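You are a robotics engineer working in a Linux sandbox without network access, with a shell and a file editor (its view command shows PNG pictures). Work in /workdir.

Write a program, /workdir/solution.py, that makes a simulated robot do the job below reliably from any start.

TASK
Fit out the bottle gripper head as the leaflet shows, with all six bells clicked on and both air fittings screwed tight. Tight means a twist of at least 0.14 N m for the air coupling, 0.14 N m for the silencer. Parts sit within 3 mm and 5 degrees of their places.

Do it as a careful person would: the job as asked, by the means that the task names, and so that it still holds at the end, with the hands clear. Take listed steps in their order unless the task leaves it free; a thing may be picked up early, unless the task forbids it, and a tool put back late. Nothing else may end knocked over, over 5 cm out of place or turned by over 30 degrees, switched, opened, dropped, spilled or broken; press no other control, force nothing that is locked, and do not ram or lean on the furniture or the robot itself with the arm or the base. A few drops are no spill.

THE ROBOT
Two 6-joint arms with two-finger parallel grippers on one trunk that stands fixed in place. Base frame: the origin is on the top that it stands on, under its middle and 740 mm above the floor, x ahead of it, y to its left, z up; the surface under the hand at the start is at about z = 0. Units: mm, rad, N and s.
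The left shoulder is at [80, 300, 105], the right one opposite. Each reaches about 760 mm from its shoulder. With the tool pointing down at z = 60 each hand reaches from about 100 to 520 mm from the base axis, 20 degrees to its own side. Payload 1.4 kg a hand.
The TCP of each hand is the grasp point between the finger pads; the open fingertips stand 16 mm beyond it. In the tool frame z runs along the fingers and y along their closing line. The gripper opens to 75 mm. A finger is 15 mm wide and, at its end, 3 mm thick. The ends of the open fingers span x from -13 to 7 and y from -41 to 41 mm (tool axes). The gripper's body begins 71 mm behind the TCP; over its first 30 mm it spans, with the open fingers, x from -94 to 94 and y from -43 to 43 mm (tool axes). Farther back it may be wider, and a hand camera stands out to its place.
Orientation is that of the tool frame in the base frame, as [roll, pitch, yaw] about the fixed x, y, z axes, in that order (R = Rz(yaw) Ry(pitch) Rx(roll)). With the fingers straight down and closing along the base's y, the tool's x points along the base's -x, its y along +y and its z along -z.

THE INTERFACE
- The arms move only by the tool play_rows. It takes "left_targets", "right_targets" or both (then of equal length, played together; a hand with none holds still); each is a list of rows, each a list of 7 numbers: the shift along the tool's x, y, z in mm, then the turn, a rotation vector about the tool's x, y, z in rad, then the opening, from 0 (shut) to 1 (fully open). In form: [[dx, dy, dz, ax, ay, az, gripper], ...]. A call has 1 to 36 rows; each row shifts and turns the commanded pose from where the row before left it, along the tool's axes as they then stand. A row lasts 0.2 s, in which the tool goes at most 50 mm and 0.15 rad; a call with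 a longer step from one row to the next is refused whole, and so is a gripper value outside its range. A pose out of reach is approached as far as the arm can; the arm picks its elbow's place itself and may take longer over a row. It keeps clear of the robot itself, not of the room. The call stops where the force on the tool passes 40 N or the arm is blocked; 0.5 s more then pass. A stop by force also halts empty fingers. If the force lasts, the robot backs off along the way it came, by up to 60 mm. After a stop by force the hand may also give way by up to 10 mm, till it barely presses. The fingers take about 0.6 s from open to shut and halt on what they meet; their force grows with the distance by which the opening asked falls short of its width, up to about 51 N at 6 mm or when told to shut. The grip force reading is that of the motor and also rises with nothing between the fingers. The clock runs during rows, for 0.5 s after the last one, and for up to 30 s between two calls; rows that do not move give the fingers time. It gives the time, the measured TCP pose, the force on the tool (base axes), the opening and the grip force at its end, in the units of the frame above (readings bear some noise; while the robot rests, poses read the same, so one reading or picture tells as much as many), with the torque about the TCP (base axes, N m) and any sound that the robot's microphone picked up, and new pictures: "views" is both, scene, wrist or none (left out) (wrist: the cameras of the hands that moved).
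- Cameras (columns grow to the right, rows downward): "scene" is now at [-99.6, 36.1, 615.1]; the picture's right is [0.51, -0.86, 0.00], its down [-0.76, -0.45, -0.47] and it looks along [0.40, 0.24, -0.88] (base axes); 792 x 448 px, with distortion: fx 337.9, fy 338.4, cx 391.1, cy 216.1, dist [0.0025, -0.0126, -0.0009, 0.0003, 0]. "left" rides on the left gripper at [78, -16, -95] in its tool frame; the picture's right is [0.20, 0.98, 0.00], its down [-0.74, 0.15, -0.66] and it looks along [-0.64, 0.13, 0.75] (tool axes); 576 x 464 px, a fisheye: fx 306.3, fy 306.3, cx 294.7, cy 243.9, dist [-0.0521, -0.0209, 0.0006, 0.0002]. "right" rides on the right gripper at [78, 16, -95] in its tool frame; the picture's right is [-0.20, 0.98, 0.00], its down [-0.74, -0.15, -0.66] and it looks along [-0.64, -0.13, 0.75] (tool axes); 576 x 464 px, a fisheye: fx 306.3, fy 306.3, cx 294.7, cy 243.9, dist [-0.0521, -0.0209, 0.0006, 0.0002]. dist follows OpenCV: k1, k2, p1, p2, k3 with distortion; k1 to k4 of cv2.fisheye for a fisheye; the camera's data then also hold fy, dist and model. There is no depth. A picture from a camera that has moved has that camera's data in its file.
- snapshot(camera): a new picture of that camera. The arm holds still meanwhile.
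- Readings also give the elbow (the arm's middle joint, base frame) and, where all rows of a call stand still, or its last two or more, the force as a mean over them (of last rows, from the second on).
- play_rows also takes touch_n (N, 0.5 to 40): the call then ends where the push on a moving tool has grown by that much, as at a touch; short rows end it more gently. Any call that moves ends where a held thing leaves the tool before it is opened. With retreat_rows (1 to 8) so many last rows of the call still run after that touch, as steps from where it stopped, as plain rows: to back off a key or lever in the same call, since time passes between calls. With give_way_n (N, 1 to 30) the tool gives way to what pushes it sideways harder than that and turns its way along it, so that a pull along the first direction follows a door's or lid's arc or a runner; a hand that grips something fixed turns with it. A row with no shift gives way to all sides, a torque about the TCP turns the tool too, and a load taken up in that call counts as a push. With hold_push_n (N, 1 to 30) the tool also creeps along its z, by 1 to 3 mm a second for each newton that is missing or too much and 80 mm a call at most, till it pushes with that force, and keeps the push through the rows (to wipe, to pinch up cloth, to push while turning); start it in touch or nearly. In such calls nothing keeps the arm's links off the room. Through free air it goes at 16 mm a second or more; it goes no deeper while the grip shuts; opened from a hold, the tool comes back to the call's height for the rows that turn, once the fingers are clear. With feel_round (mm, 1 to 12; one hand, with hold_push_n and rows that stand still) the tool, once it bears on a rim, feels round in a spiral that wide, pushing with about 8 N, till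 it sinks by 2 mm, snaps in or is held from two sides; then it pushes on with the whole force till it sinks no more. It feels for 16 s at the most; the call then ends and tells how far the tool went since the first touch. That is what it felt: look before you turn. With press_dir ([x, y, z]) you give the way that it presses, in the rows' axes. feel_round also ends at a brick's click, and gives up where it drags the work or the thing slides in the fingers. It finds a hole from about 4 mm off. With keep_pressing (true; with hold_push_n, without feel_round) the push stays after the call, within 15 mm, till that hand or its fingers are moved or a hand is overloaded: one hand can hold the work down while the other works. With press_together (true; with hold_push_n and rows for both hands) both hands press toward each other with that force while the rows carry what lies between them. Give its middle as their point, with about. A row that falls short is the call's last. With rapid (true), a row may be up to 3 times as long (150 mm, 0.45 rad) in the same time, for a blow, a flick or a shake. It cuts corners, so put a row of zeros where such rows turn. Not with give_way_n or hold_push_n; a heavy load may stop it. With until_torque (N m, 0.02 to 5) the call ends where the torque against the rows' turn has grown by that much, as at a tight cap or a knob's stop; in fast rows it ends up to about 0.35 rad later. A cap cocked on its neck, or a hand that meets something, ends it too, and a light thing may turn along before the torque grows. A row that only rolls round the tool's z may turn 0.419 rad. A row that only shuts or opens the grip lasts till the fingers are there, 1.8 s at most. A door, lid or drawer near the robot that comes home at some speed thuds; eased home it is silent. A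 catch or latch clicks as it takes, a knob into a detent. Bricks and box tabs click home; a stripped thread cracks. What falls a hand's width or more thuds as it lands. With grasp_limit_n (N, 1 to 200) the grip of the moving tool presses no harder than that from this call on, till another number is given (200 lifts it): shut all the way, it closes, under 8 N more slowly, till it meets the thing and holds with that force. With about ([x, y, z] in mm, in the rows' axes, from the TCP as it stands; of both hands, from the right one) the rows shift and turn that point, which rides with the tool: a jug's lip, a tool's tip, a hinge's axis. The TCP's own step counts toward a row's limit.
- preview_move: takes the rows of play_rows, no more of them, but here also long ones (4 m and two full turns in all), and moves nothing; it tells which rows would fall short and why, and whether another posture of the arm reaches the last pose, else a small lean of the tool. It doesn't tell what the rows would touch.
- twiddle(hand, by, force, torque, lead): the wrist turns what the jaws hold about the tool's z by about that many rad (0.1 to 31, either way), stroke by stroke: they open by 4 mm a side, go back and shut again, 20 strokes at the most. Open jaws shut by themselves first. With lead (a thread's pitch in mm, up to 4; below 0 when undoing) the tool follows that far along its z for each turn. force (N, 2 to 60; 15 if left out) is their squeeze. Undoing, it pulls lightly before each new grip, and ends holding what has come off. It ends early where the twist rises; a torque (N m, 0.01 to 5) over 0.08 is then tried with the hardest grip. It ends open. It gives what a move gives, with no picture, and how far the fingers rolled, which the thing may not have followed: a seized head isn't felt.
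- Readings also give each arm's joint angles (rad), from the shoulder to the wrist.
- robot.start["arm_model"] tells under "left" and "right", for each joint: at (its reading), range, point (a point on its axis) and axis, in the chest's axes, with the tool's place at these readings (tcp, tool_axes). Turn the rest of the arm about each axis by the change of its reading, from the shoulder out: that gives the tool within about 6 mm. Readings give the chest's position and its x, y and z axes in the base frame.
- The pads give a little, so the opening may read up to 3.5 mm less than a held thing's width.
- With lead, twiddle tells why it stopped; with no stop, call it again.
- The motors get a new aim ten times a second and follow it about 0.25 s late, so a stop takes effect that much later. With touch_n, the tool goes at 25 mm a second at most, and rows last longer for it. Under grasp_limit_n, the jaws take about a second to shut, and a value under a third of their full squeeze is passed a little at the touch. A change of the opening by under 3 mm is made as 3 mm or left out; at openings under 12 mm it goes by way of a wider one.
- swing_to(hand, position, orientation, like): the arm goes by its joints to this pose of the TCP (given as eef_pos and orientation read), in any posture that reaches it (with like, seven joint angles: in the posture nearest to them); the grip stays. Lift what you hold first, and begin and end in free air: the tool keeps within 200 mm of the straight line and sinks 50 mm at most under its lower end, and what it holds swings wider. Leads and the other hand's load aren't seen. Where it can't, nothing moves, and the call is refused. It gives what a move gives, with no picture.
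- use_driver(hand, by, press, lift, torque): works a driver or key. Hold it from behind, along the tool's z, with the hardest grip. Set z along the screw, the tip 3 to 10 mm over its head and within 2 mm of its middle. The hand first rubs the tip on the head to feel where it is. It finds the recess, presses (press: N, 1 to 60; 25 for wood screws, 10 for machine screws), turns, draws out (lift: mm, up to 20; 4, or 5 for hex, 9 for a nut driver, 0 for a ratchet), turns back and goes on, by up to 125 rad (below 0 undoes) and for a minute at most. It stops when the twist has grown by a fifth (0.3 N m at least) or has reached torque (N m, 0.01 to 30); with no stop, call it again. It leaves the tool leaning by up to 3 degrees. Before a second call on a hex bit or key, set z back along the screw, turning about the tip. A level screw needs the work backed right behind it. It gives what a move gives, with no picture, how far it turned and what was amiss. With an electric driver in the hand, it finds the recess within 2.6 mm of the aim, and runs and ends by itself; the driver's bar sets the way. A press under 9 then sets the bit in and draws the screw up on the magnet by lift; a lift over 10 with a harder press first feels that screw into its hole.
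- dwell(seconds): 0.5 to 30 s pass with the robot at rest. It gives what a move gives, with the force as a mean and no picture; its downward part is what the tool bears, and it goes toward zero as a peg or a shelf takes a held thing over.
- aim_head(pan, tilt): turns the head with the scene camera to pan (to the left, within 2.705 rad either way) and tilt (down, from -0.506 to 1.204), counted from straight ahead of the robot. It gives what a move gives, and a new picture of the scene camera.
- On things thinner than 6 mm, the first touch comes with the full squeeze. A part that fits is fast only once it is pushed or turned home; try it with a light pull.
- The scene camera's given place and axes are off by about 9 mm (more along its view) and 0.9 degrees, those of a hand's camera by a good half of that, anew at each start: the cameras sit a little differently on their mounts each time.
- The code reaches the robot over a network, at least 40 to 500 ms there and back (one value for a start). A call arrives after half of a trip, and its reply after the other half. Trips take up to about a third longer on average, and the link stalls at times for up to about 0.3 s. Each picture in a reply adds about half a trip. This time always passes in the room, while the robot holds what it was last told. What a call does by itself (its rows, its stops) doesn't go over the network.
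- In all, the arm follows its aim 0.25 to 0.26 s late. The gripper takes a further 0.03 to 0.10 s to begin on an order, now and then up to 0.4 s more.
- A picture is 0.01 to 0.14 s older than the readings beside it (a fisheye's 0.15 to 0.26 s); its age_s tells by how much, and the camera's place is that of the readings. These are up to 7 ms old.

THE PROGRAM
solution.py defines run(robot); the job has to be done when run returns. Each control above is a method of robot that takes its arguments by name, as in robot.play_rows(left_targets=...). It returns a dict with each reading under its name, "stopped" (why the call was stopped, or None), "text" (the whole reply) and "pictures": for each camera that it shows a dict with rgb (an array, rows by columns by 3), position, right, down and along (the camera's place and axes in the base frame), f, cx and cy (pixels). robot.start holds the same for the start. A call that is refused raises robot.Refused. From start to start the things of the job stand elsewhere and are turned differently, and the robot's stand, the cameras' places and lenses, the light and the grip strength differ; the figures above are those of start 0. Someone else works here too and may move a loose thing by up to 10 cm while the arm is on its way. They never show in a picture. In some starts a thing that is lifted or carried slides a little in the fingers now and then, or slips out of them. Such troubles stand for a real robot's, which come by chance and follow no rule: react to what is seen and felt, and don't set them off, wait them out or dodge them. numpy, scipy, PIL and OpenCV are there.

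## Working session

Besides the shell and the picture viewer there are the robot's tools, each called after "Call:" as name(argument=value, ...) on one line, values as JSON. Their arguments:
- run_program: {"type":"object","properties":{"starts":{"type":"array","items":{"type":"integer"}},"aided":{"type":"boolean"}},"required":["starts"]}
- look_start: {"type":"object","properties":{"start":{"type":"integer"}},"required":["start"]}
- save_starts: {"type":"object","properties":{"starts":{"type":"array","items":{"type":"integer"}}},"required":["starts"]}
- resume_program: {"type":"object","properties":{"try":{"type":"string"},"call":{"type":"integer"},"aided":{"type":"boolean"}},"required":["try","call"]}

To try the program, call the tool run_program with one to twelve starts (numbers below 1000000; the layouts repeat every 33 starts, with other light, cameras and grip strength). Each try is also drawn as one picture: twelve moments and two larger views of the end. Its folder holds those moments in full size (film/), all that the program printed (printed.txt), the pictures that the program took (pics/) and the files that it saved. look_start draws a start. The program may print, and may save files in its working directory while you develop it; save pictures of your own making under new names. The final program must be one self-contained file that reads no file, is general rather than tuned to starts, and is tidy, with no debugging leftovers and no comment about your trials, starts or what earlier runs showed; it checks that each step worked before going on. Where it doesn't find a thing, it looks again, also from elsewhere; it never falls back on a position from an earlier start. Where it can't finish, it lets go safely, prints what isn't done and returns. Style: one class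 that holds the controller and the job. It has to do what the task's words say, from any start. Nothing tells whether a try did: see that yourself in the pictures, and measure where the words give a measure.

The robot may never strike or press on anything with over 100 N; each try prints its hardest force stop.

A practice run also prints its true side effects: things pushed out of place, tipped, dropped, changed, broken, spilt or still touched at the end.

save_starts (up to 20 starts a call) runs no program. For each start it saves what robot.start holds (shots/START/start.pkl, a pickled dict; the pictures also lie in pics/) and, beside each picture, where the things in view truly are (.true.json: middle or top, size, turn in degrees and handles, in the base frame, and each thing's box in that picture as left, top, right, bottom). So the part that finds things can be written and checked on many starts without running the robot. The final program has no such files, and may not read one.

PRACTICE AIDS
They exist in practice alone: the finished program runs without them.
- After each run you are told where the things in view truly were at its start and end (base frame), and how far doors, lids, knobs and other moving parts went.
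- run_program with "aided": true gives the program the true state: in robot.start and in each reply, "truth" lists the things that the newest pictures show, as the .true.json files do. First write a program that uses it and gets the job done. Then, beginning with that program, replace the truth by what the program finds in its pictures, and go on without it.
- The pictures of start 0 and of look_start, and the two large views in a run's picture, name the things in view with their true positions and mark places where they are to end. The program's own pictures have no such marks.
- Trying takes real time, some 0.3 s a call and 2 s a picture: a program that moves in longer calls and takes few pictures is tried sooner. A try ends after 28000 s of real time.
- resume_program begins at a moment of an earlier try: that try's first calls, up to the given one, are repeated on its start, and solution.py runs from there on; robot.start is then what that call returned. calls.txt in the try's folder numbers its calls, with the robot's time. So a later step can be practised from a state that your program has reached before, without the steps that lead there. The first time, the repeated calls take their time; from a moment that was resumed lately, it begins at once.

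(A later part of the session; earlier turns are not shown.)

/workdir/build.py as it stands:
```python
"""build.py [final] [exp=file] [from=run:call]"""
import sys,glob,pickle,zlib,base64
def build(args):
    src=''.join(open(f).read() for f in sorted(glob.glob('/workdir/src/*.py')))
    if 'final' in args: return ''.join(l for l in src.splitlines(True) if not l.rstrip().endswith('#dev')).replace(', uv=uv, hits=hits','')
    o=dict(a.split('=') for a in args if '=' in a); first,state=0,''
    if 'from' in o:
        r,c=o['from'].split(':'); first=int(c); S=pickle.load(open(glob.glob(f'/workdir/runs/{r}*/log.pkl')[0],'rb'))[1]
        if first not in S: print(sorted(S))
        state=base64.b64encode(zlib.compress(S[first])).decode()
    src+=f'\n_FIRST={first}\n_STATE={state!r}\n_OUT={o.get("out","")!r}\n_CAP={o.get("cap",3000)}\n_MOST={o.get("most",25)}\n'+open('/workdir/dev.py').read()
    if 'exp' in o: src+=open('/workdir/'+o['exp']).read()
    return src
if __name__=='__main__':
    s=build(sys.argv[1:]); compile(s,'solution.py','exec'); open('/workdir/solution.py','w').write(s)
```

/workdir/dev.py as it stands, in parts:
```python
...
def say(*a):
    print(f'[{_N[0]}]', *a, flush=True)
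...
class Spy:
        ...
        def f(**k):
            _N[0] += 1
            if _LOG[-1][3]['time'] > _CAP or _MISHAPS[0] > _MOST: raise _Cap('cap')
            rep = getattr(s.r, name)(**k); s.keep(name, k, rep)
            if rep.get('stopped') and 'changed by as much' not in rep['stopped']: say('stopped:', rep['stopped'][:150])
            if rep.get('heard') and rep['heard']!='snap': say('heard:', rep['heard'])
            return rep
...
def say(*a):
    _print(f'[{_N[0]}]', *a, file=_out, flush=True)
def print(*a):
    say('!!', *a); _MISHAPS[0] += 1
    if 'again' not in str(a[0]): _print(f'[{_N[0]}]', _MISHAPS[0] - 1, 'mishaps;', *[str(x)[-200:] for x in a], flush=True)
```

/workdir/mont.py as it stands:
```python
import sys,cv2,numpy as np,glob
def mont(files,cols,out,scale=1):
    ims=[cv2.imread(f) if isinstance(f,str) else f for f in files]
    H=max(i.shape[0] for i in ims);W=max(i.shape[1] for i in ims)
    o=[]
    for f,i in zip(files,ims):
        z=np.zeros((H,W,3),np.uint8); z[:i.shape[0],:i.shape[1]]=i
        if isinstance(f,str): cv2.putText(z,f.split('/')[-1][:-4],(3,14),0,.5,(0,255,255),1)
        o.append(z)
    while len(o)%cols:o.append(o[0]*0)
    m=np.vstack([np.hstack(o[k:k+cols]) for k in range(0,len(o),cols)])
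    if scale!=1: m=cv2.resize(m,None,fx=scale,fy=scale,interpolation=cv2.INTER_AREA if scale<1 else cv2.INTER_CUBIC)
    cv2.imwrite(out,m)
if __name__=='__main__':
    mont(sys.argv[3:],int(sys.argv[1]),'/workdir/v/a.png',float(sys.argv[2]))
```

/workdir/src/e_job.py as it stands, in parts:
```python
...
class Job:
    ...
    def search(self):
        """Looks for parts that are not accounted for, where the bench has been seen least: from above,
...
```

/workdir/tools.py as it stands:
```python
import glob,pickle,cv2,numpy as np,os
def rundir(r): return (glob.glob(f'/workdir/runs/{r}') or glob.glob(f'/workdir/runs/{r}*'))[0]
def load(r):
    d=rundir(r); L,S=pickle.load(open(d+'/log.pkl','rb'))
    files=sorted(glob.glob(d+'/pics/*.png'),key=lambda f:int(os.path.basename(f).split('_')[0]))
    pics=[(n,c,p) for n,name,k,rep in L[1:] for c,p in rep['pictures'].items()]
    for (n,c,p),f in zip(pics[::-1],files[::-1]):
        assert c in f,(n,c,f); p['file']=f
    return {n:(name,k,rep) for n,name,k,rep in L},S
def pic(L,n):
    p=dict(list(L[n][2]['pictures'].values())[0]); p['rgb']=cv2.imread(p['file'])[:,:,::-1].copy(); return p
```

```bash
cd /workdir && cat crop.py; cat src/f_job.py
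```

```text
import sys,os
from tools import *
from mont import mont
run=rundir(sys.argv[1]); cols=int(sys.argv[2]); mode=sys.argv[3]; L,_=load(sys.argv[1])
ims=[]
for n in sys.argv[4:]:
    raw=n.endswith('r'); n=int(n.rstrip('r'))
    f=f'{run}/fit{n:04d}.jpg'
    im=cv2.imread(f) if os.path.exists(f) and not raw else cv2.resize(pic(L,n)['rgb'][:,:,::-1],None,fx=2,fy=2,interpolation=cv2.INTER_CUBIC)
    if mode=='c': im=im[200:600,370:770].copy()
    elif mode=='m': im=cv2.resize(im[60:760,200:960],None,fx=.6,fy=.6,interpolation=cv2.INTER_AREA)
    else: im=cv2.resize(im,None,fx=.5,fy=.5,interpolation=cv2.INTER_AREA)
    cv2.putText(im,str(n),(3,16),0,.6,(0,255,255),2); ims.append(im)
mont(ims,cols,'/workdir/v/a.png')

    def holding(self, hand):
        width = self.reply[hand + "_width"]
        return width > self.opening[hand] + 2 or width > 1.2 and self.reply[hand + "_finger_force"] > 2.5

    def see_held(self, view):
        """Measures how the part lies in the fingers; it may have slid or swung since it was gripped."""
        kind, tool = self.held.kind, self.tool(view.hand)
        pads = inverse(self.held.pose) @ pose((0, 0, PAD))

        def fit(swing, covariance):
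            T = tool @ hinge(1, swing, (0, 0, PAD)) @ inverse(pads)
            return fit_part(view, kind, T, seen_from(pads, covariance), squash=self.held.how.squash)

        firm = fit(0, spread(0.8, 0.6))
        fits = [firm, fit(0, spread([4, 1, 4], [1.5, 7, 2]))]
        if not any(fit and fit.score > 0.55 for fit in fits):
            fits += [fit(swing, spread([6, 1, 6], [1.5, 7, 2])) for swing in np.arange(-4, 5) * 0.3]
        best = max(filter(None, fits), key=lambda fit: fit.score + 0.05 * (fit is firm), default=None)
        say('  held', [f and round(float(f.score), 2) for f in fits], best and twist(inverse(pads) @ inverse(self.held.pose) @ inverse(tool) @ best.pose @ pads) * [1, 1, 1, 57, 57, 57])  #dev
        if best and best.score >= 0.45:
            self.held.pose = inverse(tool) @ right_way_up(view, kind, best.pose)

    # ------------------------------------------------------------ planning

    def tries(self, thing):
        """How often the hands have failed to take a thing from where it is."""
        return sum(alike(thing, other) for other in self.failures)

    def cheapest(self, hand, T, opening, room, ruled_out=False):
        """For grips (..., choices, 4, 4): the cost and tool pose of the best choice."""
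        cost = np.where(ruled_out, np.inf, self.rate(hand, T, opening, room, 14))
        return cost.min(-1), np.take_along_axis(T, cost.argmin(-1)[..., None, None, None], -3)[..., 0, :, :]

    def grips(self, hand, thing):
        """For each lean, the cost and tool pose of the best grip; a finger fits into a bore only leaning outward."""
        how = grasp_for(thing.kind, thing.pose)
        if standing(thing.pose):
            foot = grip_point(how, thing.pose) - [0, 0, how.height]
            T = pose(foot) @ standing_grips(hand, thing.kind, YAWS, LEANS[:, None])
        elif tilt(thing.pose) > 2.8:
            T = pose(grip_point(how, thing.pose)) @ leaning(YAWS, LEANS[:, None])
        else:
            T = lying_grips(thing.kind, thing.pose, LEANS)
        cost, T = self.cheapest(hand, T, wide_open(how), self.room(hand, thing), snagged(thing, how, T, wide_open(how)))
        return np.where(how.aside * LEANS < 0, np.inf, cost) + 3 * (hand != self.working) + 4 * self.tries(thing), T

    def fits(self, hand, kind, place):
        """For each lean, the cost and tool pose of the best way to seat a part; a fitting needs room to turn."""
        facts = PART[kind]
        T = pose(carry(self.plate, place + [0, 0, facts.seat])) @ standing_grips(hand, kind, YAWS, LEANS[:, None])
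        cost = self.rate(hand, T, facts.upright.width + 10, self.room(hand, socket=place), facts.depth + 13)
        cost[(LEANS < -0.3) | (LEANS > 0.6) | (facts.upright.aside * LEANS < 0)] = np.inf
        if kind in PORTS:
            cost = np.min([np.mean([np.roll(cost, k, 1) for k in range(n + 1)], 0) + 24 / n for n in range(2, 8)], 0)
        return cost.min(1), T[np.arange(len(T)), cost.argmin(1)]

    def open_places(self, kind):
        if kind in PORTS:
            return [PORTS[kind]] * (kind not in self.fitted)
        return [place for place, stage in zip(SOCKETS, self.stages) if stage == LAYERS.index(kind)]

    def free_spots(self, thing, hands, count=40):
        """Free places on the table for a thing that suit these hands best."""
        spots = bench_spots(self.plate, 25, 90)
        gap = clearance(self.room(hands[0], thing), np.insert(spots, 3, 0, 1)[:, None]) - PART[thing.kind].radius
        awkward = sum(abs(np.linalg.norm(spots - shoulder(hand), axis=1) - 370) for hand in hands)
        awkward -= 2 * np.minimum(gap, 90) + np.minimum(inland(self.plate, spots), 260)
        awkward -= 2 * np.minimum(np.linalg.norm(spots + [30, 0, 0], axis=1), 260)
        return spots[[k for k in np.argsort(awkward) if gap[k] > 20][:count]]

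    def plan(self, kind):
        """The cheapest next carry for such a part: to its place if it can, or else to a better spot."""
        things = [thing for thing in self.things if thing.kind == kind]
        strays = [thing for thing in things if over_plate(self.plate, middle(thing)) and middle(thing)[2] > PLATE_TOP]
        things = strays or things
        fits = {hand: [(place, *self.fits(hand, kind, place)) for place in self.open_places(kind)] for hand in SIDE}
        grips = [(hand, thing, *self.grips(hand, thing)) for thing in things for hand in SIDE]
        plans = []

        def best():
            return min((plan for plan in plans if np.isfinite(plan.cost)), key=lambda plan: plan.cost, default=None)

        for hand, thing, cost, T in grips:
            for place, fit_cost, goal in fits[hand] if standing(thing.pose) else ():
                k = np.argmin(cost + fit_cost)
                total = cost[k] + fit_cost[k] - np.linalg.norm(goal[k, :3, 3] - shoulder(hand)) / 40
                plans.append(errand(total, hand, thing, PART[kind].upright, T[k], goal[k], place))
        if not best() or best().cost > 8:
            seating = {hand: np.min([cost for _, cost, _ in fits[hand]], 0) for hand in SIDE}
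            for hand, thing, cost, T in sorted(grips, key=lambda grip: grip[2].min())[:2]:
                if np.isfinite(cost.min()):
                    plans += self.plans_aside(hand, thing, cost, T, seating)
        for way in self.plans_out, self.plans_clearing:
            for thing in sorted(things, key=self.tries):
                if not best():
                    plans += way(thing)
        return best()

    def plans_aside(self, hand, thing, grip_cost, grip, seating):
        """Ways to set a thing down where it can be seated from: standing, or else laid ready to be stood up."""
        kind, how, plans = thing.kind, grasp_for(thing.kind, thing.pose), []
        mounter = min(SIDE, key=lambda other: seating[other].min())
        spots = self.free_spots(thing, [hand, mounter])
        onward = np.full(len(spots), 40.0)
        for other in SIDE:
            leans = np.isfinite(seating[other])
            if leans.any():
                yaws = np.arctan2(*(spots - shoulder(other))[:, 1::-1].T)[:, None, None] + [-1, -0.5, 0, 0.5, 1]
                T = pose(spots)[:, None, None] @ standing_grips(other, kind, yaws, LEANS[leans, None])
                cost = self.cheapest(other, T, wide_open(PART[kind].upright), self.room(other, thing))[0]
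                onward = np.minimum(onward, (cost + seating[other][leans]).min(1))
        onward += 60 * (np.linalg.norm((spots - middle(thing))[:, :2], axis=1) < 40) * standing(thing.pose)
        room = self.room(hand, thing)
        ready = self.free_spots(thing, [hand])[:20]
        for k in [k for k in np.argsort(grip_cost) if np.isfinite(grip_cost[k])]:
            in_hand = inverse(grip[k]) @ thing.pose
            tilts = tilt(leaning(0.0, LEANS) @ in_hand)
            raising = leaning(0.0, LEANS[np.argmin(tilts)])
            if tilts.min() < (0.8 if kind == "pin" else 0.3):
                T = set_downs(kind, how, in_hand, spots, YAWS[::2], raising)
                cost = self.rate(hand, T, wide_open(how), room, 14) + onward[:, None]
            elif len(plans) < 2 and tilts.min() < 2.1:
                T = set_downs(kind, how, in_hand, ready, YAWS, grip[k] if tilt(thing.pose) < 2.1 else raising)
                again = lying_grips(kind, T @ in_hand, LEANS[-1:])[:, :, 0, 0]
                cost = 50 + sum(self.rate(hand, A, wide_open(how), room, 14) for A in (T, again))
            else:
                continue
            goal = T.reshape(-1, 4, 4)[cost.argmin()]
            plans.append(errand(grip_cost[k] + cost.min(), hand, thing, how, grip[k], goal))
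            if standing(thing.pose) and sum(np.isfinite(plan.cost) for plan in plans) == 2:
                break
        return plans

    def odd_grip(self, hand, thing, how, room):
        """The cost and tool pose of the best of many random grips: from any side, a little askew or off-centre."""
        draw, count, opening = self.random.uniform, 40000, barely_open(how)
        turns, flips = draw(-np.pi, np.pi, (count, 2)), np.pi * (np.arange(count) % 2)
        for margin in 0.0, 0.03:
            askew, lift = 0.6 * draw(-1, 1, count) ** 3, draw(0, 3, count)
            shift = draw((-3, 0, -3), (6, 0, 0), (count, 3))
            T = thing.pose @ hinge(2, turns[:, 0]) @ hinge(0, how.endwise * np.pi / 2, (0, how.aside, how.height))
            T = T @ hinge(1, turns[:, 1]) @ hinge(2, flips + askew) @ hinge(2, 0 * flips, shift - [0, 0, PAD])
            T[:, 2, 3] += lift
            some = np.flatnonzero((T[:, 2, 2] < -0.35) & (abs(T[:, 2, 1]) < 0.6))
            some = some[leeway(self.aim(hand, T[some])) > margin][:7000]
            if not len(some):
                return np.inf, None
            again = self.random.choice(some, count)
            turns, flips = turns[again] + draw(-0.1, 0.1, (count, 2)), flips[again]
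        balls = self.balls(hand, T[some], self.aim(hand, T[some]), opening)
        some = some[(clearance(room, balls) > 0.6) & (balls[..., 2].min(1) > 3)][:2500]
        some = some[~snagged(thing, how, T[some], opening)][:900]
        oddness = (askew / 0.13) ** 2 + (T[:, 2, 1] / 0.3) ** 2 + lift / 2 + ((shift / 3) ** 2).sum(1)
        cost = self.rate(hand, T[some], opening, room, 10, 0.4) + oddness[some]
        return (cost.min(), T[some[cost.argmin()]]) if len(some) else (np.inf, None)

    def plans_out(self, thing, keep_free=None):
        """Ways to draw a thing from a far or cramped spot, or from among some balls, to a free one."""
        plans = []
        for hand, how in product(SIDE, odd_grasps(thing.kind, thing.pose)):
            room = self.room(hand, thing)
            grip_cost, grip = self.odd_grip(hand, thing, how, room)
            if np.isfinite(grip_cost):
                spots = self.free_spots(thing, [hand], 150)
                spots = spots[np.linalg.norm(spots - middle(thing), axis=1) > 70]
                if keep_free is not None:
                    apart = np.linalg.norm(spots[:, None] + [0, 0, 40] - keep_free[:, :3], axis=2) - keep_free[:, 3]
                    spots = spots[apart.min(1) > 60]
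                T = set_downs(thing.kind, how, inverse(grip) @ thing.pose, spots, YAWS, grip)
                cost = self.rate(hand, T, barely_open(how), room, 10, 0.9) + np.arange(len(spots))[:, None] / 30
                if len(spots):
                    goal = T.reshape(-1, 4, 4)[cost.argmin()]
                    plans.append(errand(grip_cost + cost.min(), hand, thing, how, grip, goal, opening=barely_open(how)))
        return plans

    def plans_clearing(self, thing):
        """Ways to move something that stands in the way to a thing."""
        plans = []
        for hand, how in product(SIDE, odd_grasps(thing.kind, thing.pose)):
            cost, grip = self.odd_grip(hand, thing, how, self.room(hand, *self.things))
            if np.isfinite(cost):
                path = self.ascents(hand, grip[None], 10)[0]
                swept = self.balls(hand, path, self.aim(hand, path), wide_open(how)).reshape(-1, 4)
                for other in self.things:
                    gap = np.linalg.norm(swept[:, :3] - middle(other), axis=1) - swept[:, 3]
                    if other is not thing and gap.min() < 1.4 * PART[other.kind].radius + 5:
                        plans += self.plans_out(other, swept)
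        return plans
```

```bash
cd /workdir && cat > /tmp/fs.py <<'E'
import glob,re,sys
for d in sorted(glob.glob('runs/02[5-9]_*')+glob.glob('runs/03*')):
    try: L=open(d+'/say.txt').read().split('\n')
    except: continue
    kind=None
    for i,l in enumerate(L):
        m=re.match(r'\[\d+\] (pin|sleeve|bell|coupling|silencer) (left|right) cost.*-> \[(.*?)\] lean (\d+)',l)
        if m:
            kind=m.group(1); hand=m.group(2); goal=m.group(3).split(); lean=m.group(4)
            if kind in('coupling','silencer') and abs(float(goal[0]))<0.1 and abs(abs(float(goal[1]))-146)<.1:
                out=[]
                for l2 in L[i+1:i+60]:
                    if re.search(r' (left|right) cost',l2): break
                    if ' held [' in l2 and '!!' not in l2:
                        sc=eval(l2[l2.index('['.__str__(),6):l2.index(']',8)+1]); out.append('H%.2f/%d'%(max(sc),len(sc)))
                    m2=re.search(r'(lower|felt|stroke 0.0|stroke \S+) off \[(.*?)\].* w (\S+)',l2)
                    if m2:
                        v=[float(x) for x in m2.group(2).split()]
                        if m2.group(1)[0]!='s' : out.append('%s%.1f'%(m2.group(1)[0],v[2]))
                        elif len([o for o in out if o[0]=='s'])<2: out.append('s%.1f(w%s)'%(v[2],m2.group(3)))
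                    if '!!' in l2: out.append(l2[l2.index('!!'):][:50]); break
                print(d[5:],kind[:4],hand[0],lean,' '.join(out))
E
python3 /tmp/fs.py | cut -c1-170 | awk 'NR>0' | tail -110
```

```text
025_start49 sile l 20 !! Trying again: a swing was stopped: injected dro
025_start49 sile r 20 H0.57/2 l4.9 s3.3(w25.7) s3.2(w26.3) !! The head is fitted out.
025_start53 coup r 9 !! Trying again: a swing was stopped: injected dro
025_start53 coup r 9 H0.70/2 l10.4 l4.6 s3.2(w26.2) s4.1(w26.0)
025_start53 sile r 9 H0.88/2 l4.0 s2.5(w25.5) s3.5(w26.0) !! The head is fitted out.
025_start56 coup l 20 !! Trying again: a swing was stopped: injected dro
025_start57 coup l 20 H0.75/2 l4.6 s3.2(w26.1) s3.6(w26.2)
025_start57 sile r 9 !! Trying again: a swing was stopped: injected dro
025_start58 coup l 9 H0.69/2 l10.0 l10.0 f0.8 s0.3(w25.7) s3.3(w26.2)
025_start58 sile l 9 !! Trying again: a swing was stopped: injected dro
025_start58 sile l 9 H0.84/2 l4.5 s3.3(w25.7) s3.3(w26.2) !! The head is fitted out.
025_start59 coup l 0 !! Trying again: a swing was stopped: injected dro
025_start59 coup l 0 H0.72/2 l4.4 s3.2(w26.2) s3.3(w25.7)
025_start59 sile l 9 H0.74/2 l4.1 s2.9(w26.2) s3.8(w26.2) !! The head is fitted out.
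025_start60 coup l 20 !! Trying again: a swing was stopped: injected dro
025_start60 coup l 20 H0.65/2 l9.7 l9.5 f3.7 s2.1(w25.8) s3.4(w26.1)
025_start60 sile r 9 H0.86/2 l4.1 s2.0(w26.1) s3.2(w26.1) !! The head is fitted out.
025_start63 coup l 20 !! Trying again: a swing was stopped: injected dro
025_start66 coup l 9 !! Trying again: a swing was stopped: injected dro
025_start68 coup l 9 !! Trying again: a swing was stopped: injected dro
025_start68 coup l 9 H0.71/2 l4.3 s3.1(w26.2) s3.3(w25.9)
025_start68 sile l 9 H0.79/2 l4.3 s2.3(w25.8) s3.5(w25.8) !! The head is fitted out.
026_start1 coup r 9 H0.67/2 !! Trying again: injected drop
026_start1 coup r 9 H0.58/2 l4.8 s3.6(w26.1) s4.3(w26.4)
026_start1 sile r 9 H0.88/2 !! Trying again: injected drop
026_start1 sile r 9 H0.82/2 l5.0 s3.6(w25.7) s4.7(w25.7)
026_start2 coup l 9 H0.36/11 !! Trying again: injected drop
026_start2 coup l 9 H0.39/11 l3.5 s1.9(w25.8) s3.6(w25.8)
026_start2 sile l 9 H0.77/2 !! Trying again: injected drop
026_start2 sile r 20 H0.80/2 l4.8 s3.6(w25.5) s3.9(w25.8)
026_start5 coup l 9 H0.67/2 !! Trying again: injected drop
026_start5 coup l 9 !! Trying again: a move was stopped: stopped in ro
026_start5 coup l 9 H0.76/2 l5.1 s3.6(w26.1) s3.1(w25.7)
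026_start5 sile l 20 H0.74/2 !! Trying again: injected drop
026_start5 sile r 9 H0.88/2 l5.1 s3.9(w25.7) s4.2(w26.1)
026_start7 coup l 9 H0.87/2 !! Trying again: a pose is out of reach
026_start7 coup r 0 H0.70/2 l8.6 l8.5 f8.2 H0.67/2 l8.4 l8.4 f8.0 s2.0(w26.1) s3.5(w25.7)
026_start7 sile r 9 H0.80/2 !! Trying again: injected drop
026_start7 sile r 9 H0.82/2 l3.1 s2.6(w25.7) s3.1(w25.9)
027_start100 coup r 9 H0.64/2 l5.2 s3.8(w25.7) s3.7(w25.7)
027_start100 sile r 9 H0.84/2 l4.8 s3.6(w26.1) s3.9(w26.1) !! The head is fitted out.
027_start101 coup l 9 H0.64/2 l9.7 l9.6 f0.8 s0.5(w25.7) s2.8(w26.3)
027_start101 sile l 9 H0.84/2 l3.7 s2.8(w25.7) s3.2(w26.3) !! The head is fitted out.
027_start102 coup r 20 H0.68/2 l10.0 l9.1 f7.2 s0.1(w25.8) s3.2(w25.8)
027_start102 sile r 20 H0.70/2 l5.1 s3.5(w25.8) s3.2(w25.8) !! The head is fitted out.
027_start103 coup l 20 H0.65/2 l4.6 s3.3(w26.1) s3.6(w26.1)
027_start103 sile r 20 H0.59/2 l5.1 s3.8(w25.7) s2.9(w26.1) !! The head is fitted out.
027_start104 coup l 20 H0.59/2 l10.3 l10.3 f4.4 s3.7(w25.5) s4.4(w25.5)
027_start104 sile r 20 H0.60/2 l4.0 s2.8(w25.5) s2.7(w25.9) !! The head is fitted out.
027_start105 coup l 20 H0.82/2 l4.7 s3.6(w26.4) s3.2(w26.0)
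027_start105 sile l 20 H0.76/2 l4.7 s3.2(w26.0) s2.3(w25.7) !! The head is fitted out.
027_start108 coup r 9 H0.46/11 l10.2 l10.2 f9.1 H0.42/11 l4.0 s2.6(w25.6) s3.4(w26.2)
027_start108 sile r 9 H0.70/2 l4.1 s2.9(w26.2) s2.9(w26.0) !! The head is fitted out.
027_start109 coup l 20 H0.77/2 l4.4 s3.1(w26.1) s3.2(w26.2)
027_start109 sile r 20 H0.51/11 l4.8 s3.6(w26.1) s3.6(w25.9) !! The head is fitted out.
027_start110 coup l 20 H0.73/2 l4.9 s3.2(w25.8) s3.3(w26.0)
027_start110 sile r 20 !! Trying again: a swing was stopped: stopped in r
027_start110 sile l 29 H0.70/2 l5.0 s4.0(w26.0) s2.2(w26.3) !! The head is fitted out.
027_start111 coup r 9 H0.49/11 l5.1 s4.0(w25.7) s5.1(w26.2)
027_start111 sile r 0 H0.88/2 l4.6 s3.6(w25.9) s2.9(w26.4) !! The head is fitted out.
030_start112 coup l 20 H0.66/2 l4.2 s3.3(w26.0) s2.3(w26.2)
030_start112 sile r 9 H0.88/2 l4.1 s2.1(w25.8) s3.6(w26.2) !! The head is fitted out.
030_start113 coup l 0 H0.54/11 l7.0 l7.0 s5.1(w25.8) s3.6(w0.0) !! Trying again: a fitting does not get tight
030_start113 coup l 0 H0.50/11 l7.9 l2.6 s1.8(w26.2) s3.4(w25.8)
030_start113 sile l 9 H0.63/2 l3.5 s2.5(w26.2) s3.8(w25.8) !! The head is fitted out.
030_start114 coup l 9 H0.76/2 l4.6 s3.6(w25.7) s3.9(w26.3)
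030_start114 sile l 9 H0.62/2 l4.5 s3.7(w26.3) s3.0(w26.3) !! The head is fitted out.
030_start115 coup l 20 H0.88/2 l4.4 s3.0(w25.9) s3.0(w25.5)
030_start115 sile l 20 H0.74/2 l4.0 s2.6(w26.2) s4.2(w25.5) !! The head is fitted out.
030_start116 coup l 0 H0.67/2 l9.1 l8.9 f3.0 s2.4(w25.8) s3.2(w26.4)
030_start116 sile l 9 H0.65/2 l4.2 s2.8(w25.8) s3.6(w26.1) !! The head is fitted out.
030_start117 coup r 9 H0.74/2 l10.2 l9.3 f8.9 H0.67/2 l9.5 l9.1 f8.3 H0.65/2 l9.3 l9.6 f8.8 !! Trying again: a coupling does not go in
030_start117 coup r 9 H0.66/2 l10.9 l10.7 f9.9 H0.67/2 l10.1 l10.0 f9.5 H0.68/2 l4.5 s3.4(w25.5) s3.4(w25.8)
030_start117 sile r 9 H0.79/2 l3.9 s3.0(w25.8) s4.0(w26.1) !! The head is fitted out.
030_start118 coup l 9 H0.60/2 l4.0 s3.3(w25.7) s3.1(w26.0)
030_start118 sile l 9 H0.84/2 l4.8 s3.7(w25.5) s3.4(w25.7) !! The head is fitted out.
030_start119 coup r 9 H0.56/2 l4.1 s2.8(w25.7) s4.1(w26.2)
030_start119 sile r 9 H0.82/2 l4.6 s3.1(w25.7) s3.9(w25.8) !! The head is fitted out.
030_start120 coup r 0 H0.56/2 l5.2 s3.8(w26.2) s3.5(w25.8)
030_start120 sile r 9 H0.87/2 l4.7 s3.6(w25.8) s3.6(w25.8) !! The head is fitted out.
030_start139 coup r 0 H0.64/2 l5.4 s3.7(w25.6) s3.4(w25.8)
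030_start139 sile r 9 H0.85/2 l4.0 s2.8(w25.6) s2.9(w26.2) !! The head is fitted out.
030_start140 coup l 9 H0.72/2 l10.2 l10.0 f9.5 H0.62/2 l9.7 l9.8 f9.3 H0.69/2 l9.2 l3.7 s2.1(w26.3) s3.5(w26.1)
030_start140 sile l 9 H0.78/2 l4.1 s2.7(w25.7) s3.5(w26.3) !! The head is fitted out.
031_start121 coup l 20 H0.69/2 l5.0 s3.4(w25.8) s3.3(w26.0)
031_start121 sile r 9 H0.87/2 l4.3 s3.4(w26.0) s2.9(w25.8) !! The head is fitted out.
031_start122 coup l 20 H0.81/2 l4.3 s3.0(w26.2) s3.5(w26.2)
031_start122 sile r 20 H0.57/2 l5.4 s3.8(w26.2) s3.1(w26.2) !! The head is fitted out.
031_start123 coup l 20 H0.76/2 l10.2 l9.9 f1.6 s0.5(w25.7) s3.5(w26.2)
031_start123 sile r 9 H0.82/2 l4.4 s3.0(w25.8) s3.2(w26.3) !! The head is fitted out.
031_start124 coup l 9 H0.65/2 l4.2 s3.1(w26.2) s4.0(w26.2)
031_start124 sile l 9 H0.78/2 l4.5 s3.5(w25.7) s3.1(w26.0) !! The head is fitted out.
031_start125 coup l 0 H0.66/2 l9.8 l4.5 s3.6(w25.7) s3.6(w26.0)
031_start125 sile l 9 !! Trying again: a carry was stopped: stopped in r
031_start125 sile l 9 H0.72/2 l4.5 s3.2(w26.1) s3.3(w26.1) !! The head is fitted out.
031_start126 coup l 20 H0.76/2 l10.7 l9.8 f3.8 s1.9(w25.8) s3.5(w26.0)
031_start126 sile r 9 H0.94/2 l4.5 s3.3(w26.0) s3.2(w26.3) !! The head is fitted out.
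031_start127 coup l 9 H0.77/2 l9.7 l9.7 f4.1 s2.6(w26.3) s3.6(w26.0)
031_start127 sile l 9 H0.72/2 l10.0 l3.6 s2.3(w25.7) s2.9(w26.0) !! The head is fitted out.
031_start128 coup l 20 H0.62/2 l4.7 s3.4(w25.9) s3.9(w25.9)
031_start128 sile r 9 H0.91/2 l4.2 s3.3(w25.7) s4.1(w25.9) !! The head is fitted out.
031_start129 coup l 20 H0.75/2 l4.3 s3.1(w26.2) s3.4(w26.2)
031_start129 sile l 20 H0.84/2 l4.9 s3.4(w25.7) s2.8(w25.9) !! The head is fitted out.
031_start130 coup r 9 H0.50/11 l10.3 l10.2 f9.4 H0.50/11 l9.5 l9.4 f8.6 H0.58/2 l10.1 l9.7 f8.9 !! Trying again: a coupling does not go in
031_start130 coup r 9 H0.56/11 l8.3 l8.5 f7.4 s1.2(w25.8) s2.9(w26.0)
031_start130 sile r 9 H0.80/2 l4.4 s3.1(w26.2) s3.8(w26.0) !! The head is fitted out.
031_start131 coup l 20 H0.75/2 l4.0 s3.2(w25.8) s3.3(w26.4)
031_start131 sile r 29 H0.57/2 H0.53/11 l5.7 s3.6(w25.6) s3.1(w26.0) !! The head is fitted out.
031_start132 coup l 9 H0.60/2 l9.6 l9.7 f9.3 H0.59/2 l9.2 l9.3 f3.6 s2.6(w25.7) s3.6(w26.1)
031_start132 sile l 9 H0.81/2 l3.6 s2.6(w26.1) s4.0(w25.7) !! The head is fitted out.
```

```bash
cd /workdir && cat dev.py | head -90; cat off.py
```

```text
# ================= development hooks =================
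import pickle as _pk, time as _tm, base64 as _b64, zlib as _zl, os as _os, traceback as _tb
np.set_printoptions(precision=2, suppress=True, linewidth=190)
class _Cap(BaseException): pass
_LOG = []
_N = [_FIRST]
_VIEW = [None]
_FITS = []
_MISHAPS = [0]
def say(*a):
    print(f'[{_N[0]}]', *a, flush=True)
def _flush():
    v = _VIEW[0]
    if v is not None and _FITS:
        im = cv2.resize(np.clip(v.rgb, 0, 255).astype(np.uint8)[:, :, ::-1], None, fx=2, fy=2, interpolation=cv2.INTER_CUBIC)
        for uv, hits, score in _FITS:
            if score < .45: continue
            for u, h in zip(uv, hits):
                cv2.circle(im, tuple(np.rint((u + .5) * 2 - .5).astype(int).tolist()), 1, (0, 255, 0) if h else (255, 0, 255), -1)
            cv2.putText(im, '%.2f' % score, tuple((uv.mean(0) * 2).astype(int).tolist()), 0, .5, (255, 255, 0), 1)
        cv2.imwrite(f'{_OUT}fit{v.n:04d}.jpg', im, [1, 80])
    _FITS.clear()
_develop = develop
def develop(p):
    _flush(); v = _develop(p); v.n = _N[0]; _VIEW[0] = v; return v
_locate = locate
def locate(view, *a):
    f = _locate(view, *a)
    if f is not None: _FITS.append((f.uv, f.hits, f.score))
    return f
class Spy:
    def __init__(s, r): s.r = r; s.start = r.start; s.Refused = r.Refused; s.keep('start', {}, r.start)
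    def keep(s, name, k, rep):
        d = {a: b for a, b in rep.items() if a != 'pictures'}
        d['pictures'] = {c: {a: b for a, b in p.items() if a != 'rgb'} for c, p in (rep.get('pictures') or {}).items()}
        _LOG.append((_N[0], name, k, d))
    def __getattr__(s, name):
        def f(**k):
            _N[0] += 1
            if _LOG[-1][3]['time'] > _CAP or _MISHAPS[0] > _MOST: raise _Cap('cap')
            rep = getattr(s.r, name)(**k); s.keep(name, k, rep)
            if rep.get('stopped') and 'changed by as much' not in rep['stopped']: say('stopped:', rep['stopped'][:150])
            if rep.get('heard') and rep['heard']!='snap': say('heard:', rep['heard'])
            return rep
        return f
_STATES = {}
def checkpoint(job):
    _STATES[_N[0]] = _pk.dumps({k: v for k, v in job.__dict__.items() if k not in ('robot', 'reply')})
def run(robot):
    job = Job(Spy(robot)); t = _tm.process_time(); t0 = _tm.time()
    if _STATE: job.__dict__.update(_pk.loads(_zl.decompress(_b64.b64decode(_STATE)))); Job.find_workplace = lambda s: None
    try:
        (globals().get('experiment') or Job.work)(job)
    except BaseException:
        print(_tb.format_exc())
    finally:
        _flush()
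        _pk.dump((_LOG, _STATES), open(_OUT + 'log.pkl', 'wb'))
        say('cpu %.0f wall %.0f sim %.0f' % (_tm.process_time() - t, _tm.time() - t0, job.reply['time']))
def things(job):
    for k in PART: say(k,[(*t.pose[:3,3].round().astype(int).tolist(),int(np.degrees(tilt(t.pose))),int(t.distance)) for t in job.things if t.kind==k])
def arms(job,h):
    e=job.errors[h]; s=np.sqrt(np.diag(job.doubt[h])); k=np.r_[[57.3]*6,1,1,1,[57.3]*3,1,1,1,[57.3]*7]
    say(h,e*k,'\n   +-',s*k)
def rep(job,h,T,tag=''):
    r=job.reply; t=job.tool(h)
    say('  ',tag,'off',(t[:3,3]-T[:3,3]).round(1),np.degrees(twist(t@inverse(T))[3:]).round(1),'F',r[h+'_wrist_force'],'Mz',r[h+'_torque'][2],'w',r[h+'_width'],r[h+'_finger_force'],r.get('heard') or '','T' if r['stopped'] else '')
_out = open(_OUT + 'say.txt', 'w')
_print = print
def say(*a):
    _print(f'[{_N[0]}]', *a, file=_out, flush=True)
def print(*a):
    say('!!', *a); _MISHAPS[0] += 1
    if 'again' not in str(a[0]): _print(f'[{_N[0]}]', _MISHAPS[0] - 1, 'mishaps;', *[str(x)[-200:] for x in a], flush=True)
"""offline: exec the dev build, rebuild views from a run"""
import build,pickle,sys
exec(build.build(['out=/tmp/']))
from tools import *
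from mont import mont
def job_at(L,S,n):
    class R: start=L[n][2]; Refused=ValueError
    job=Job(R); job.__dict__.update(pickle.loads(S[max(k for k in S if k<=n)])); return job
def view_at(L,S,n):
    job=job_at(L,S,n); h=list(L[n][2]['pictures'])[0]; v=_develop(pic(L,n)); v.n=n; v.hand=h; v.angles=job.angles(h)
    v.pose=job.tool(h)@camera_mount(h,job.errors[h]); cover_gripper(v,job.tool(h),job.reply[h+'_width']); return job,v
def draw(v,fits,k=2,half=None):
    im=cv2.resize(np.clip(v.rgb,0,255).astype(np.uint8)[:,:,::-1],None,fx=k,fy=k,interpolation=cv2.INTER_CUBIC)
    for f in fits:
        if f is None: continue
        for u,h in zip(f.uv,f.hits): cv2.circle(im,tuple(np.rint((u+.5)*k-.5).astype(int).tolist()),1,(0,255,0) if h else (255,0,255),-1)
    if half:
        c=(fits[0].uv.min(0)+fits[0].uv.max(0))/2*k; im=cv2.getRectSubPix(im,(2*half,2*half),tuple(c.tolist()))
    return im
print=_print
```

```bash
cd /workdir && rm -f v/a.png; python3 crop.py 031_start130 3 c 479 486 493 479r 486r 493r
```

```text
(no output)
```

View /workdir/v/a.png

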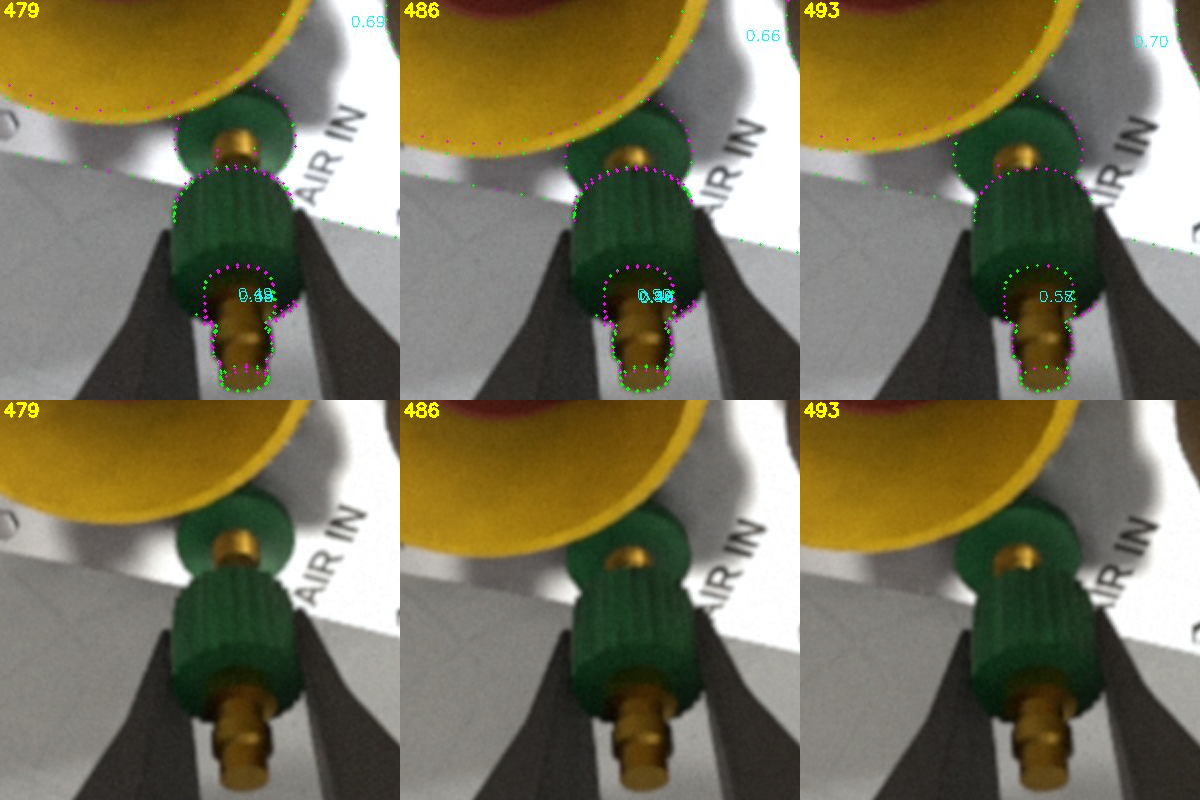

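```bash
cd /workdir && cat > /tmp/fs2.py <<'E'
import glob,re,sys,pickle,numpy as np
from scipy.spatial.transform import Rotation
np.set_printoptions(precision=1,suppress=True)
rows=[]
for d in sorted(glob.glob('runs/02[5-9]_*')+glob.glob('runs/03*')):
    try: L=open(d+'/say.txt').read().split('\n'); log={e[0]:e[3] for e in pickle.load(open(d+'/log.pkl','rb'))[0]}
    except Exception as e: continue
    for i,l in enumerate(L):
        m=re.match(r'\[\d+\] (coupling|silencer) (left|right) cost.*-> \[(.*?)\] lean (\d+)',l)
        if m:
            kind=m.group(1); hand=m.group(2); goal=m.group(3).split(); lean=m.group(4)
            if abs(float(goal[0]))<0.1 and abs(abs(float(goal[1]))-146)<.1:
                out=[]; 
                for l2 in L[i+1:i+60]:
                    if re.search(r' (left|right) cost',l2) or '!!' in l2: break
                    m2=re.match(r'\[(\d+)\]\s+(over|lower|felt) off \[(.*?)\]',l2)
                    if m2:
                        v=np.array([float(x) for x in m2.group(3).split()])
                        R=Rotation.from_euler('xyz',log[int(m2.group(1))][hand+'_orientation']).as_matrix()
                        y=R[:,1]*[1,1,0]; y/=np.linalg.norm(y); x=np.cross(y,[0,0,-1])
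                        out.append((m2.group(2),v@x,v@y,v[2]))
                if out: rows.append((d[5:],kind,hand,lean,out))
for kind in 'coupling','silencer':
    print(kind)
    for r in rows:
        if r[1]==kind and any(o[0]=='lower' and o[3]>7 for o in r[4]): print(r[0],r[2][0],r[3],' '.join('%s(%.1f %.1f %.1f)'%(o[0][0],*o[1:]) for o in r[4][:8]))
    ok=np.array([r[4][1][1:] for r in rows if r[1]==kind and len(r[4])>1 and r[4][1][3]<7]); print('ok',len(ok),ok.mean(0),ok.std(0))
    ok=np.array([r[4][1][1:] for r in rows if r[1]==kind and len(r[4])>1 and r[4][1][3]>=7]); print('caught',len(ok),ok.mean(0),ok.std(0))
E
python3 /tmp/fs2.py | cut -c1-200
```

```text
coupling
025_start49 l 20 o(0.2 0.5 1.0) l(-0.1 0.7 9.3) l(-0.4 0.8 9.2) f(0.0 0.7 8.7) o(-0.1 -1.0 2.3) l(0.3 -0.7 9.3) l(0.6 -0.1 9.2) f(-0.2 -0.2 8.6)
025_start53 r 9 o(-0.4 -0.3 1.9) l(0.1 -0.3 10.4) l(-0.7 -0.4 4.6)
025_start58 l 9 o(-0.4 0.2 1.1) l(-0.3 -0.3 10.0) l(-0.4 0.2 10.0) f(-2.1 -0.3 0.8)
025_start60 l 20 o(0.2 -1.1 1.9) l(0.7 0.1 9.7) l(0.3 0.3 9.5) f(-3.6 1.1 3.7)
026_start7 r 0 o(-1.1 -0.1 1.1) l(0.5 0.6 8.6) l(0.6 0.6 8.5) f(0.7 -0.4 8.2) o(0.6 0.8 3.4) l(0.7 1.0 8.4) l(1.0 0.9 8.4) f(0.3 1.3 8.0)
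027_start101 l 9 o(-0.5 -0.1 0.8) l(0.2 -0.1 9.7) l(0.4 0.2 9.6) f(-1.0 0.7 0.8)
027_start102 r 20 o(0.3 0.2 0.9) l(0.7 -0.0 10.0) l(0.1 -0.5 9.1) f(0.9 -0.7 7.2)
027_start104 l 20 o(-0.1 0.0 0.5) l(0.2 0.8 10.3) l(0.4 0.7 10.3) f(-1.2 -0.6 4.4)
027_start108 r 9 o(-0.2 0.3 1.5) l(-1.0 0.2 10.2) l(-0.9 1.1 10.2) f(-1.5 1.1 9.1) o(0.0 0.9 1.7) l(-1.3 -0.4 4.0)
030_start113 l 0 o(0.2 0.1 0.5) l(-0.5 0.3 7.9) l(-1.1 0.7 2.6)
030_start116 l 0 o(0.7 -0.9 1.7) l(0.4 0.3 9.1) l(-0.1 0.0 8.9) f(-2.8 0.3 3.0)
030_start117 r 9 o(-0.4 0.3 1.2) l(-1.0 1.0 10.2) l(0.5 1.0 9.3) f(0.8 1.5 8.9) o(0.8 0.6 1.6) l(1.0 1.5 9.5) l(0.0 0.8 9.1) f(-0.7 1.6 8.3)
030_start117 r 9 o(-0.6 -0.4 -0.9) l(0.1 0.6 10.9) l(0.2 1.3 10.7) f(0.8 1.4 9.9) o(0.0 -0.4 1.2) l(0.6 1.6 10.1) l(0.1 1.5 10.0) f(0.2 1.7 9.5)
030_start140 l 9 o(0.8 0.1 1.0) l(0.2 0.7 10.2) l(-0.5 0.5 10.0) f(0.0 0.6 9.5) o(0.3 0.1 1.5) l(-0.1 -0.1 9.7) l(0.3 0.1 9.8) f(0.1 -0.4 9.3)
031_start123 l 20 o(0.3 -0.1 1.3) l(0.6 0.5 10.2) l(0.4 0.3 9.9) f(1.7 -1.5 1.6)
031_start125 l 0 o(-0.1 -0.2 2.0) l(0.2 0.2 9.8) l(-0.3 0.5 4.5)
031_start126 l 20 o(-0.3 -0.9 -0.6) l(-0.4 -0.8 10.7) l(-0.6 -0.8 9.8) f(-1.8 0.4 3.8)
031_start127 l 9 o(0.3 0.1 0.8) l(0.0 0.2 9.7) l(-0.8 0.0 9.7) f(-2.6 0.2 4.1)
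031_start130 r 9 o(-0.2 -0.5 0.6) l(-0.2 -0.3 10.3) l(-0.9 0.1 10.2) f(0.2 0.2 9.4) o(-0.8 0.7 1.0) l(-0.2 0.5 9.5) l(-0.2 0.8 9.4) f(-0.6 2.0 8.6)
031_start130 r 9 o(0.1 0.6 1.0) l(0.5 -0.8 8.3) l(-0.3 -0.9 8.5) f(0.8 -0.4 7.4)
031_start132 l 9 o(-0.1 -0.6 0.6) l(-0.2 -0.8 9.6) l(-0.1 -0.4 9.7) f(-0.3 -0.1 9.3) o(-0.1 -0.0 0.8) l(-0.3 1.3 9.2) l(-0.6 1.3 9.3) f(-1.3 -0.0 3.6)
ok 25 [-0.7 -0.   4.6] [0.4 0.4 0.4]
caught 22 [0.  0.2 9.6] [0.5 0.5 0.9]
silencer
031_start127 l 9 o(0.4 0.2 0.8) l(1.2 0.3 10.0) l(-0.8 0.1 3.6)
ok 42 [-0.1 -0.1  4.4] [0.4 0.5 0.5]
caught 1 [ 1.2  0.3 10. ] [0. 0. 0.]
```

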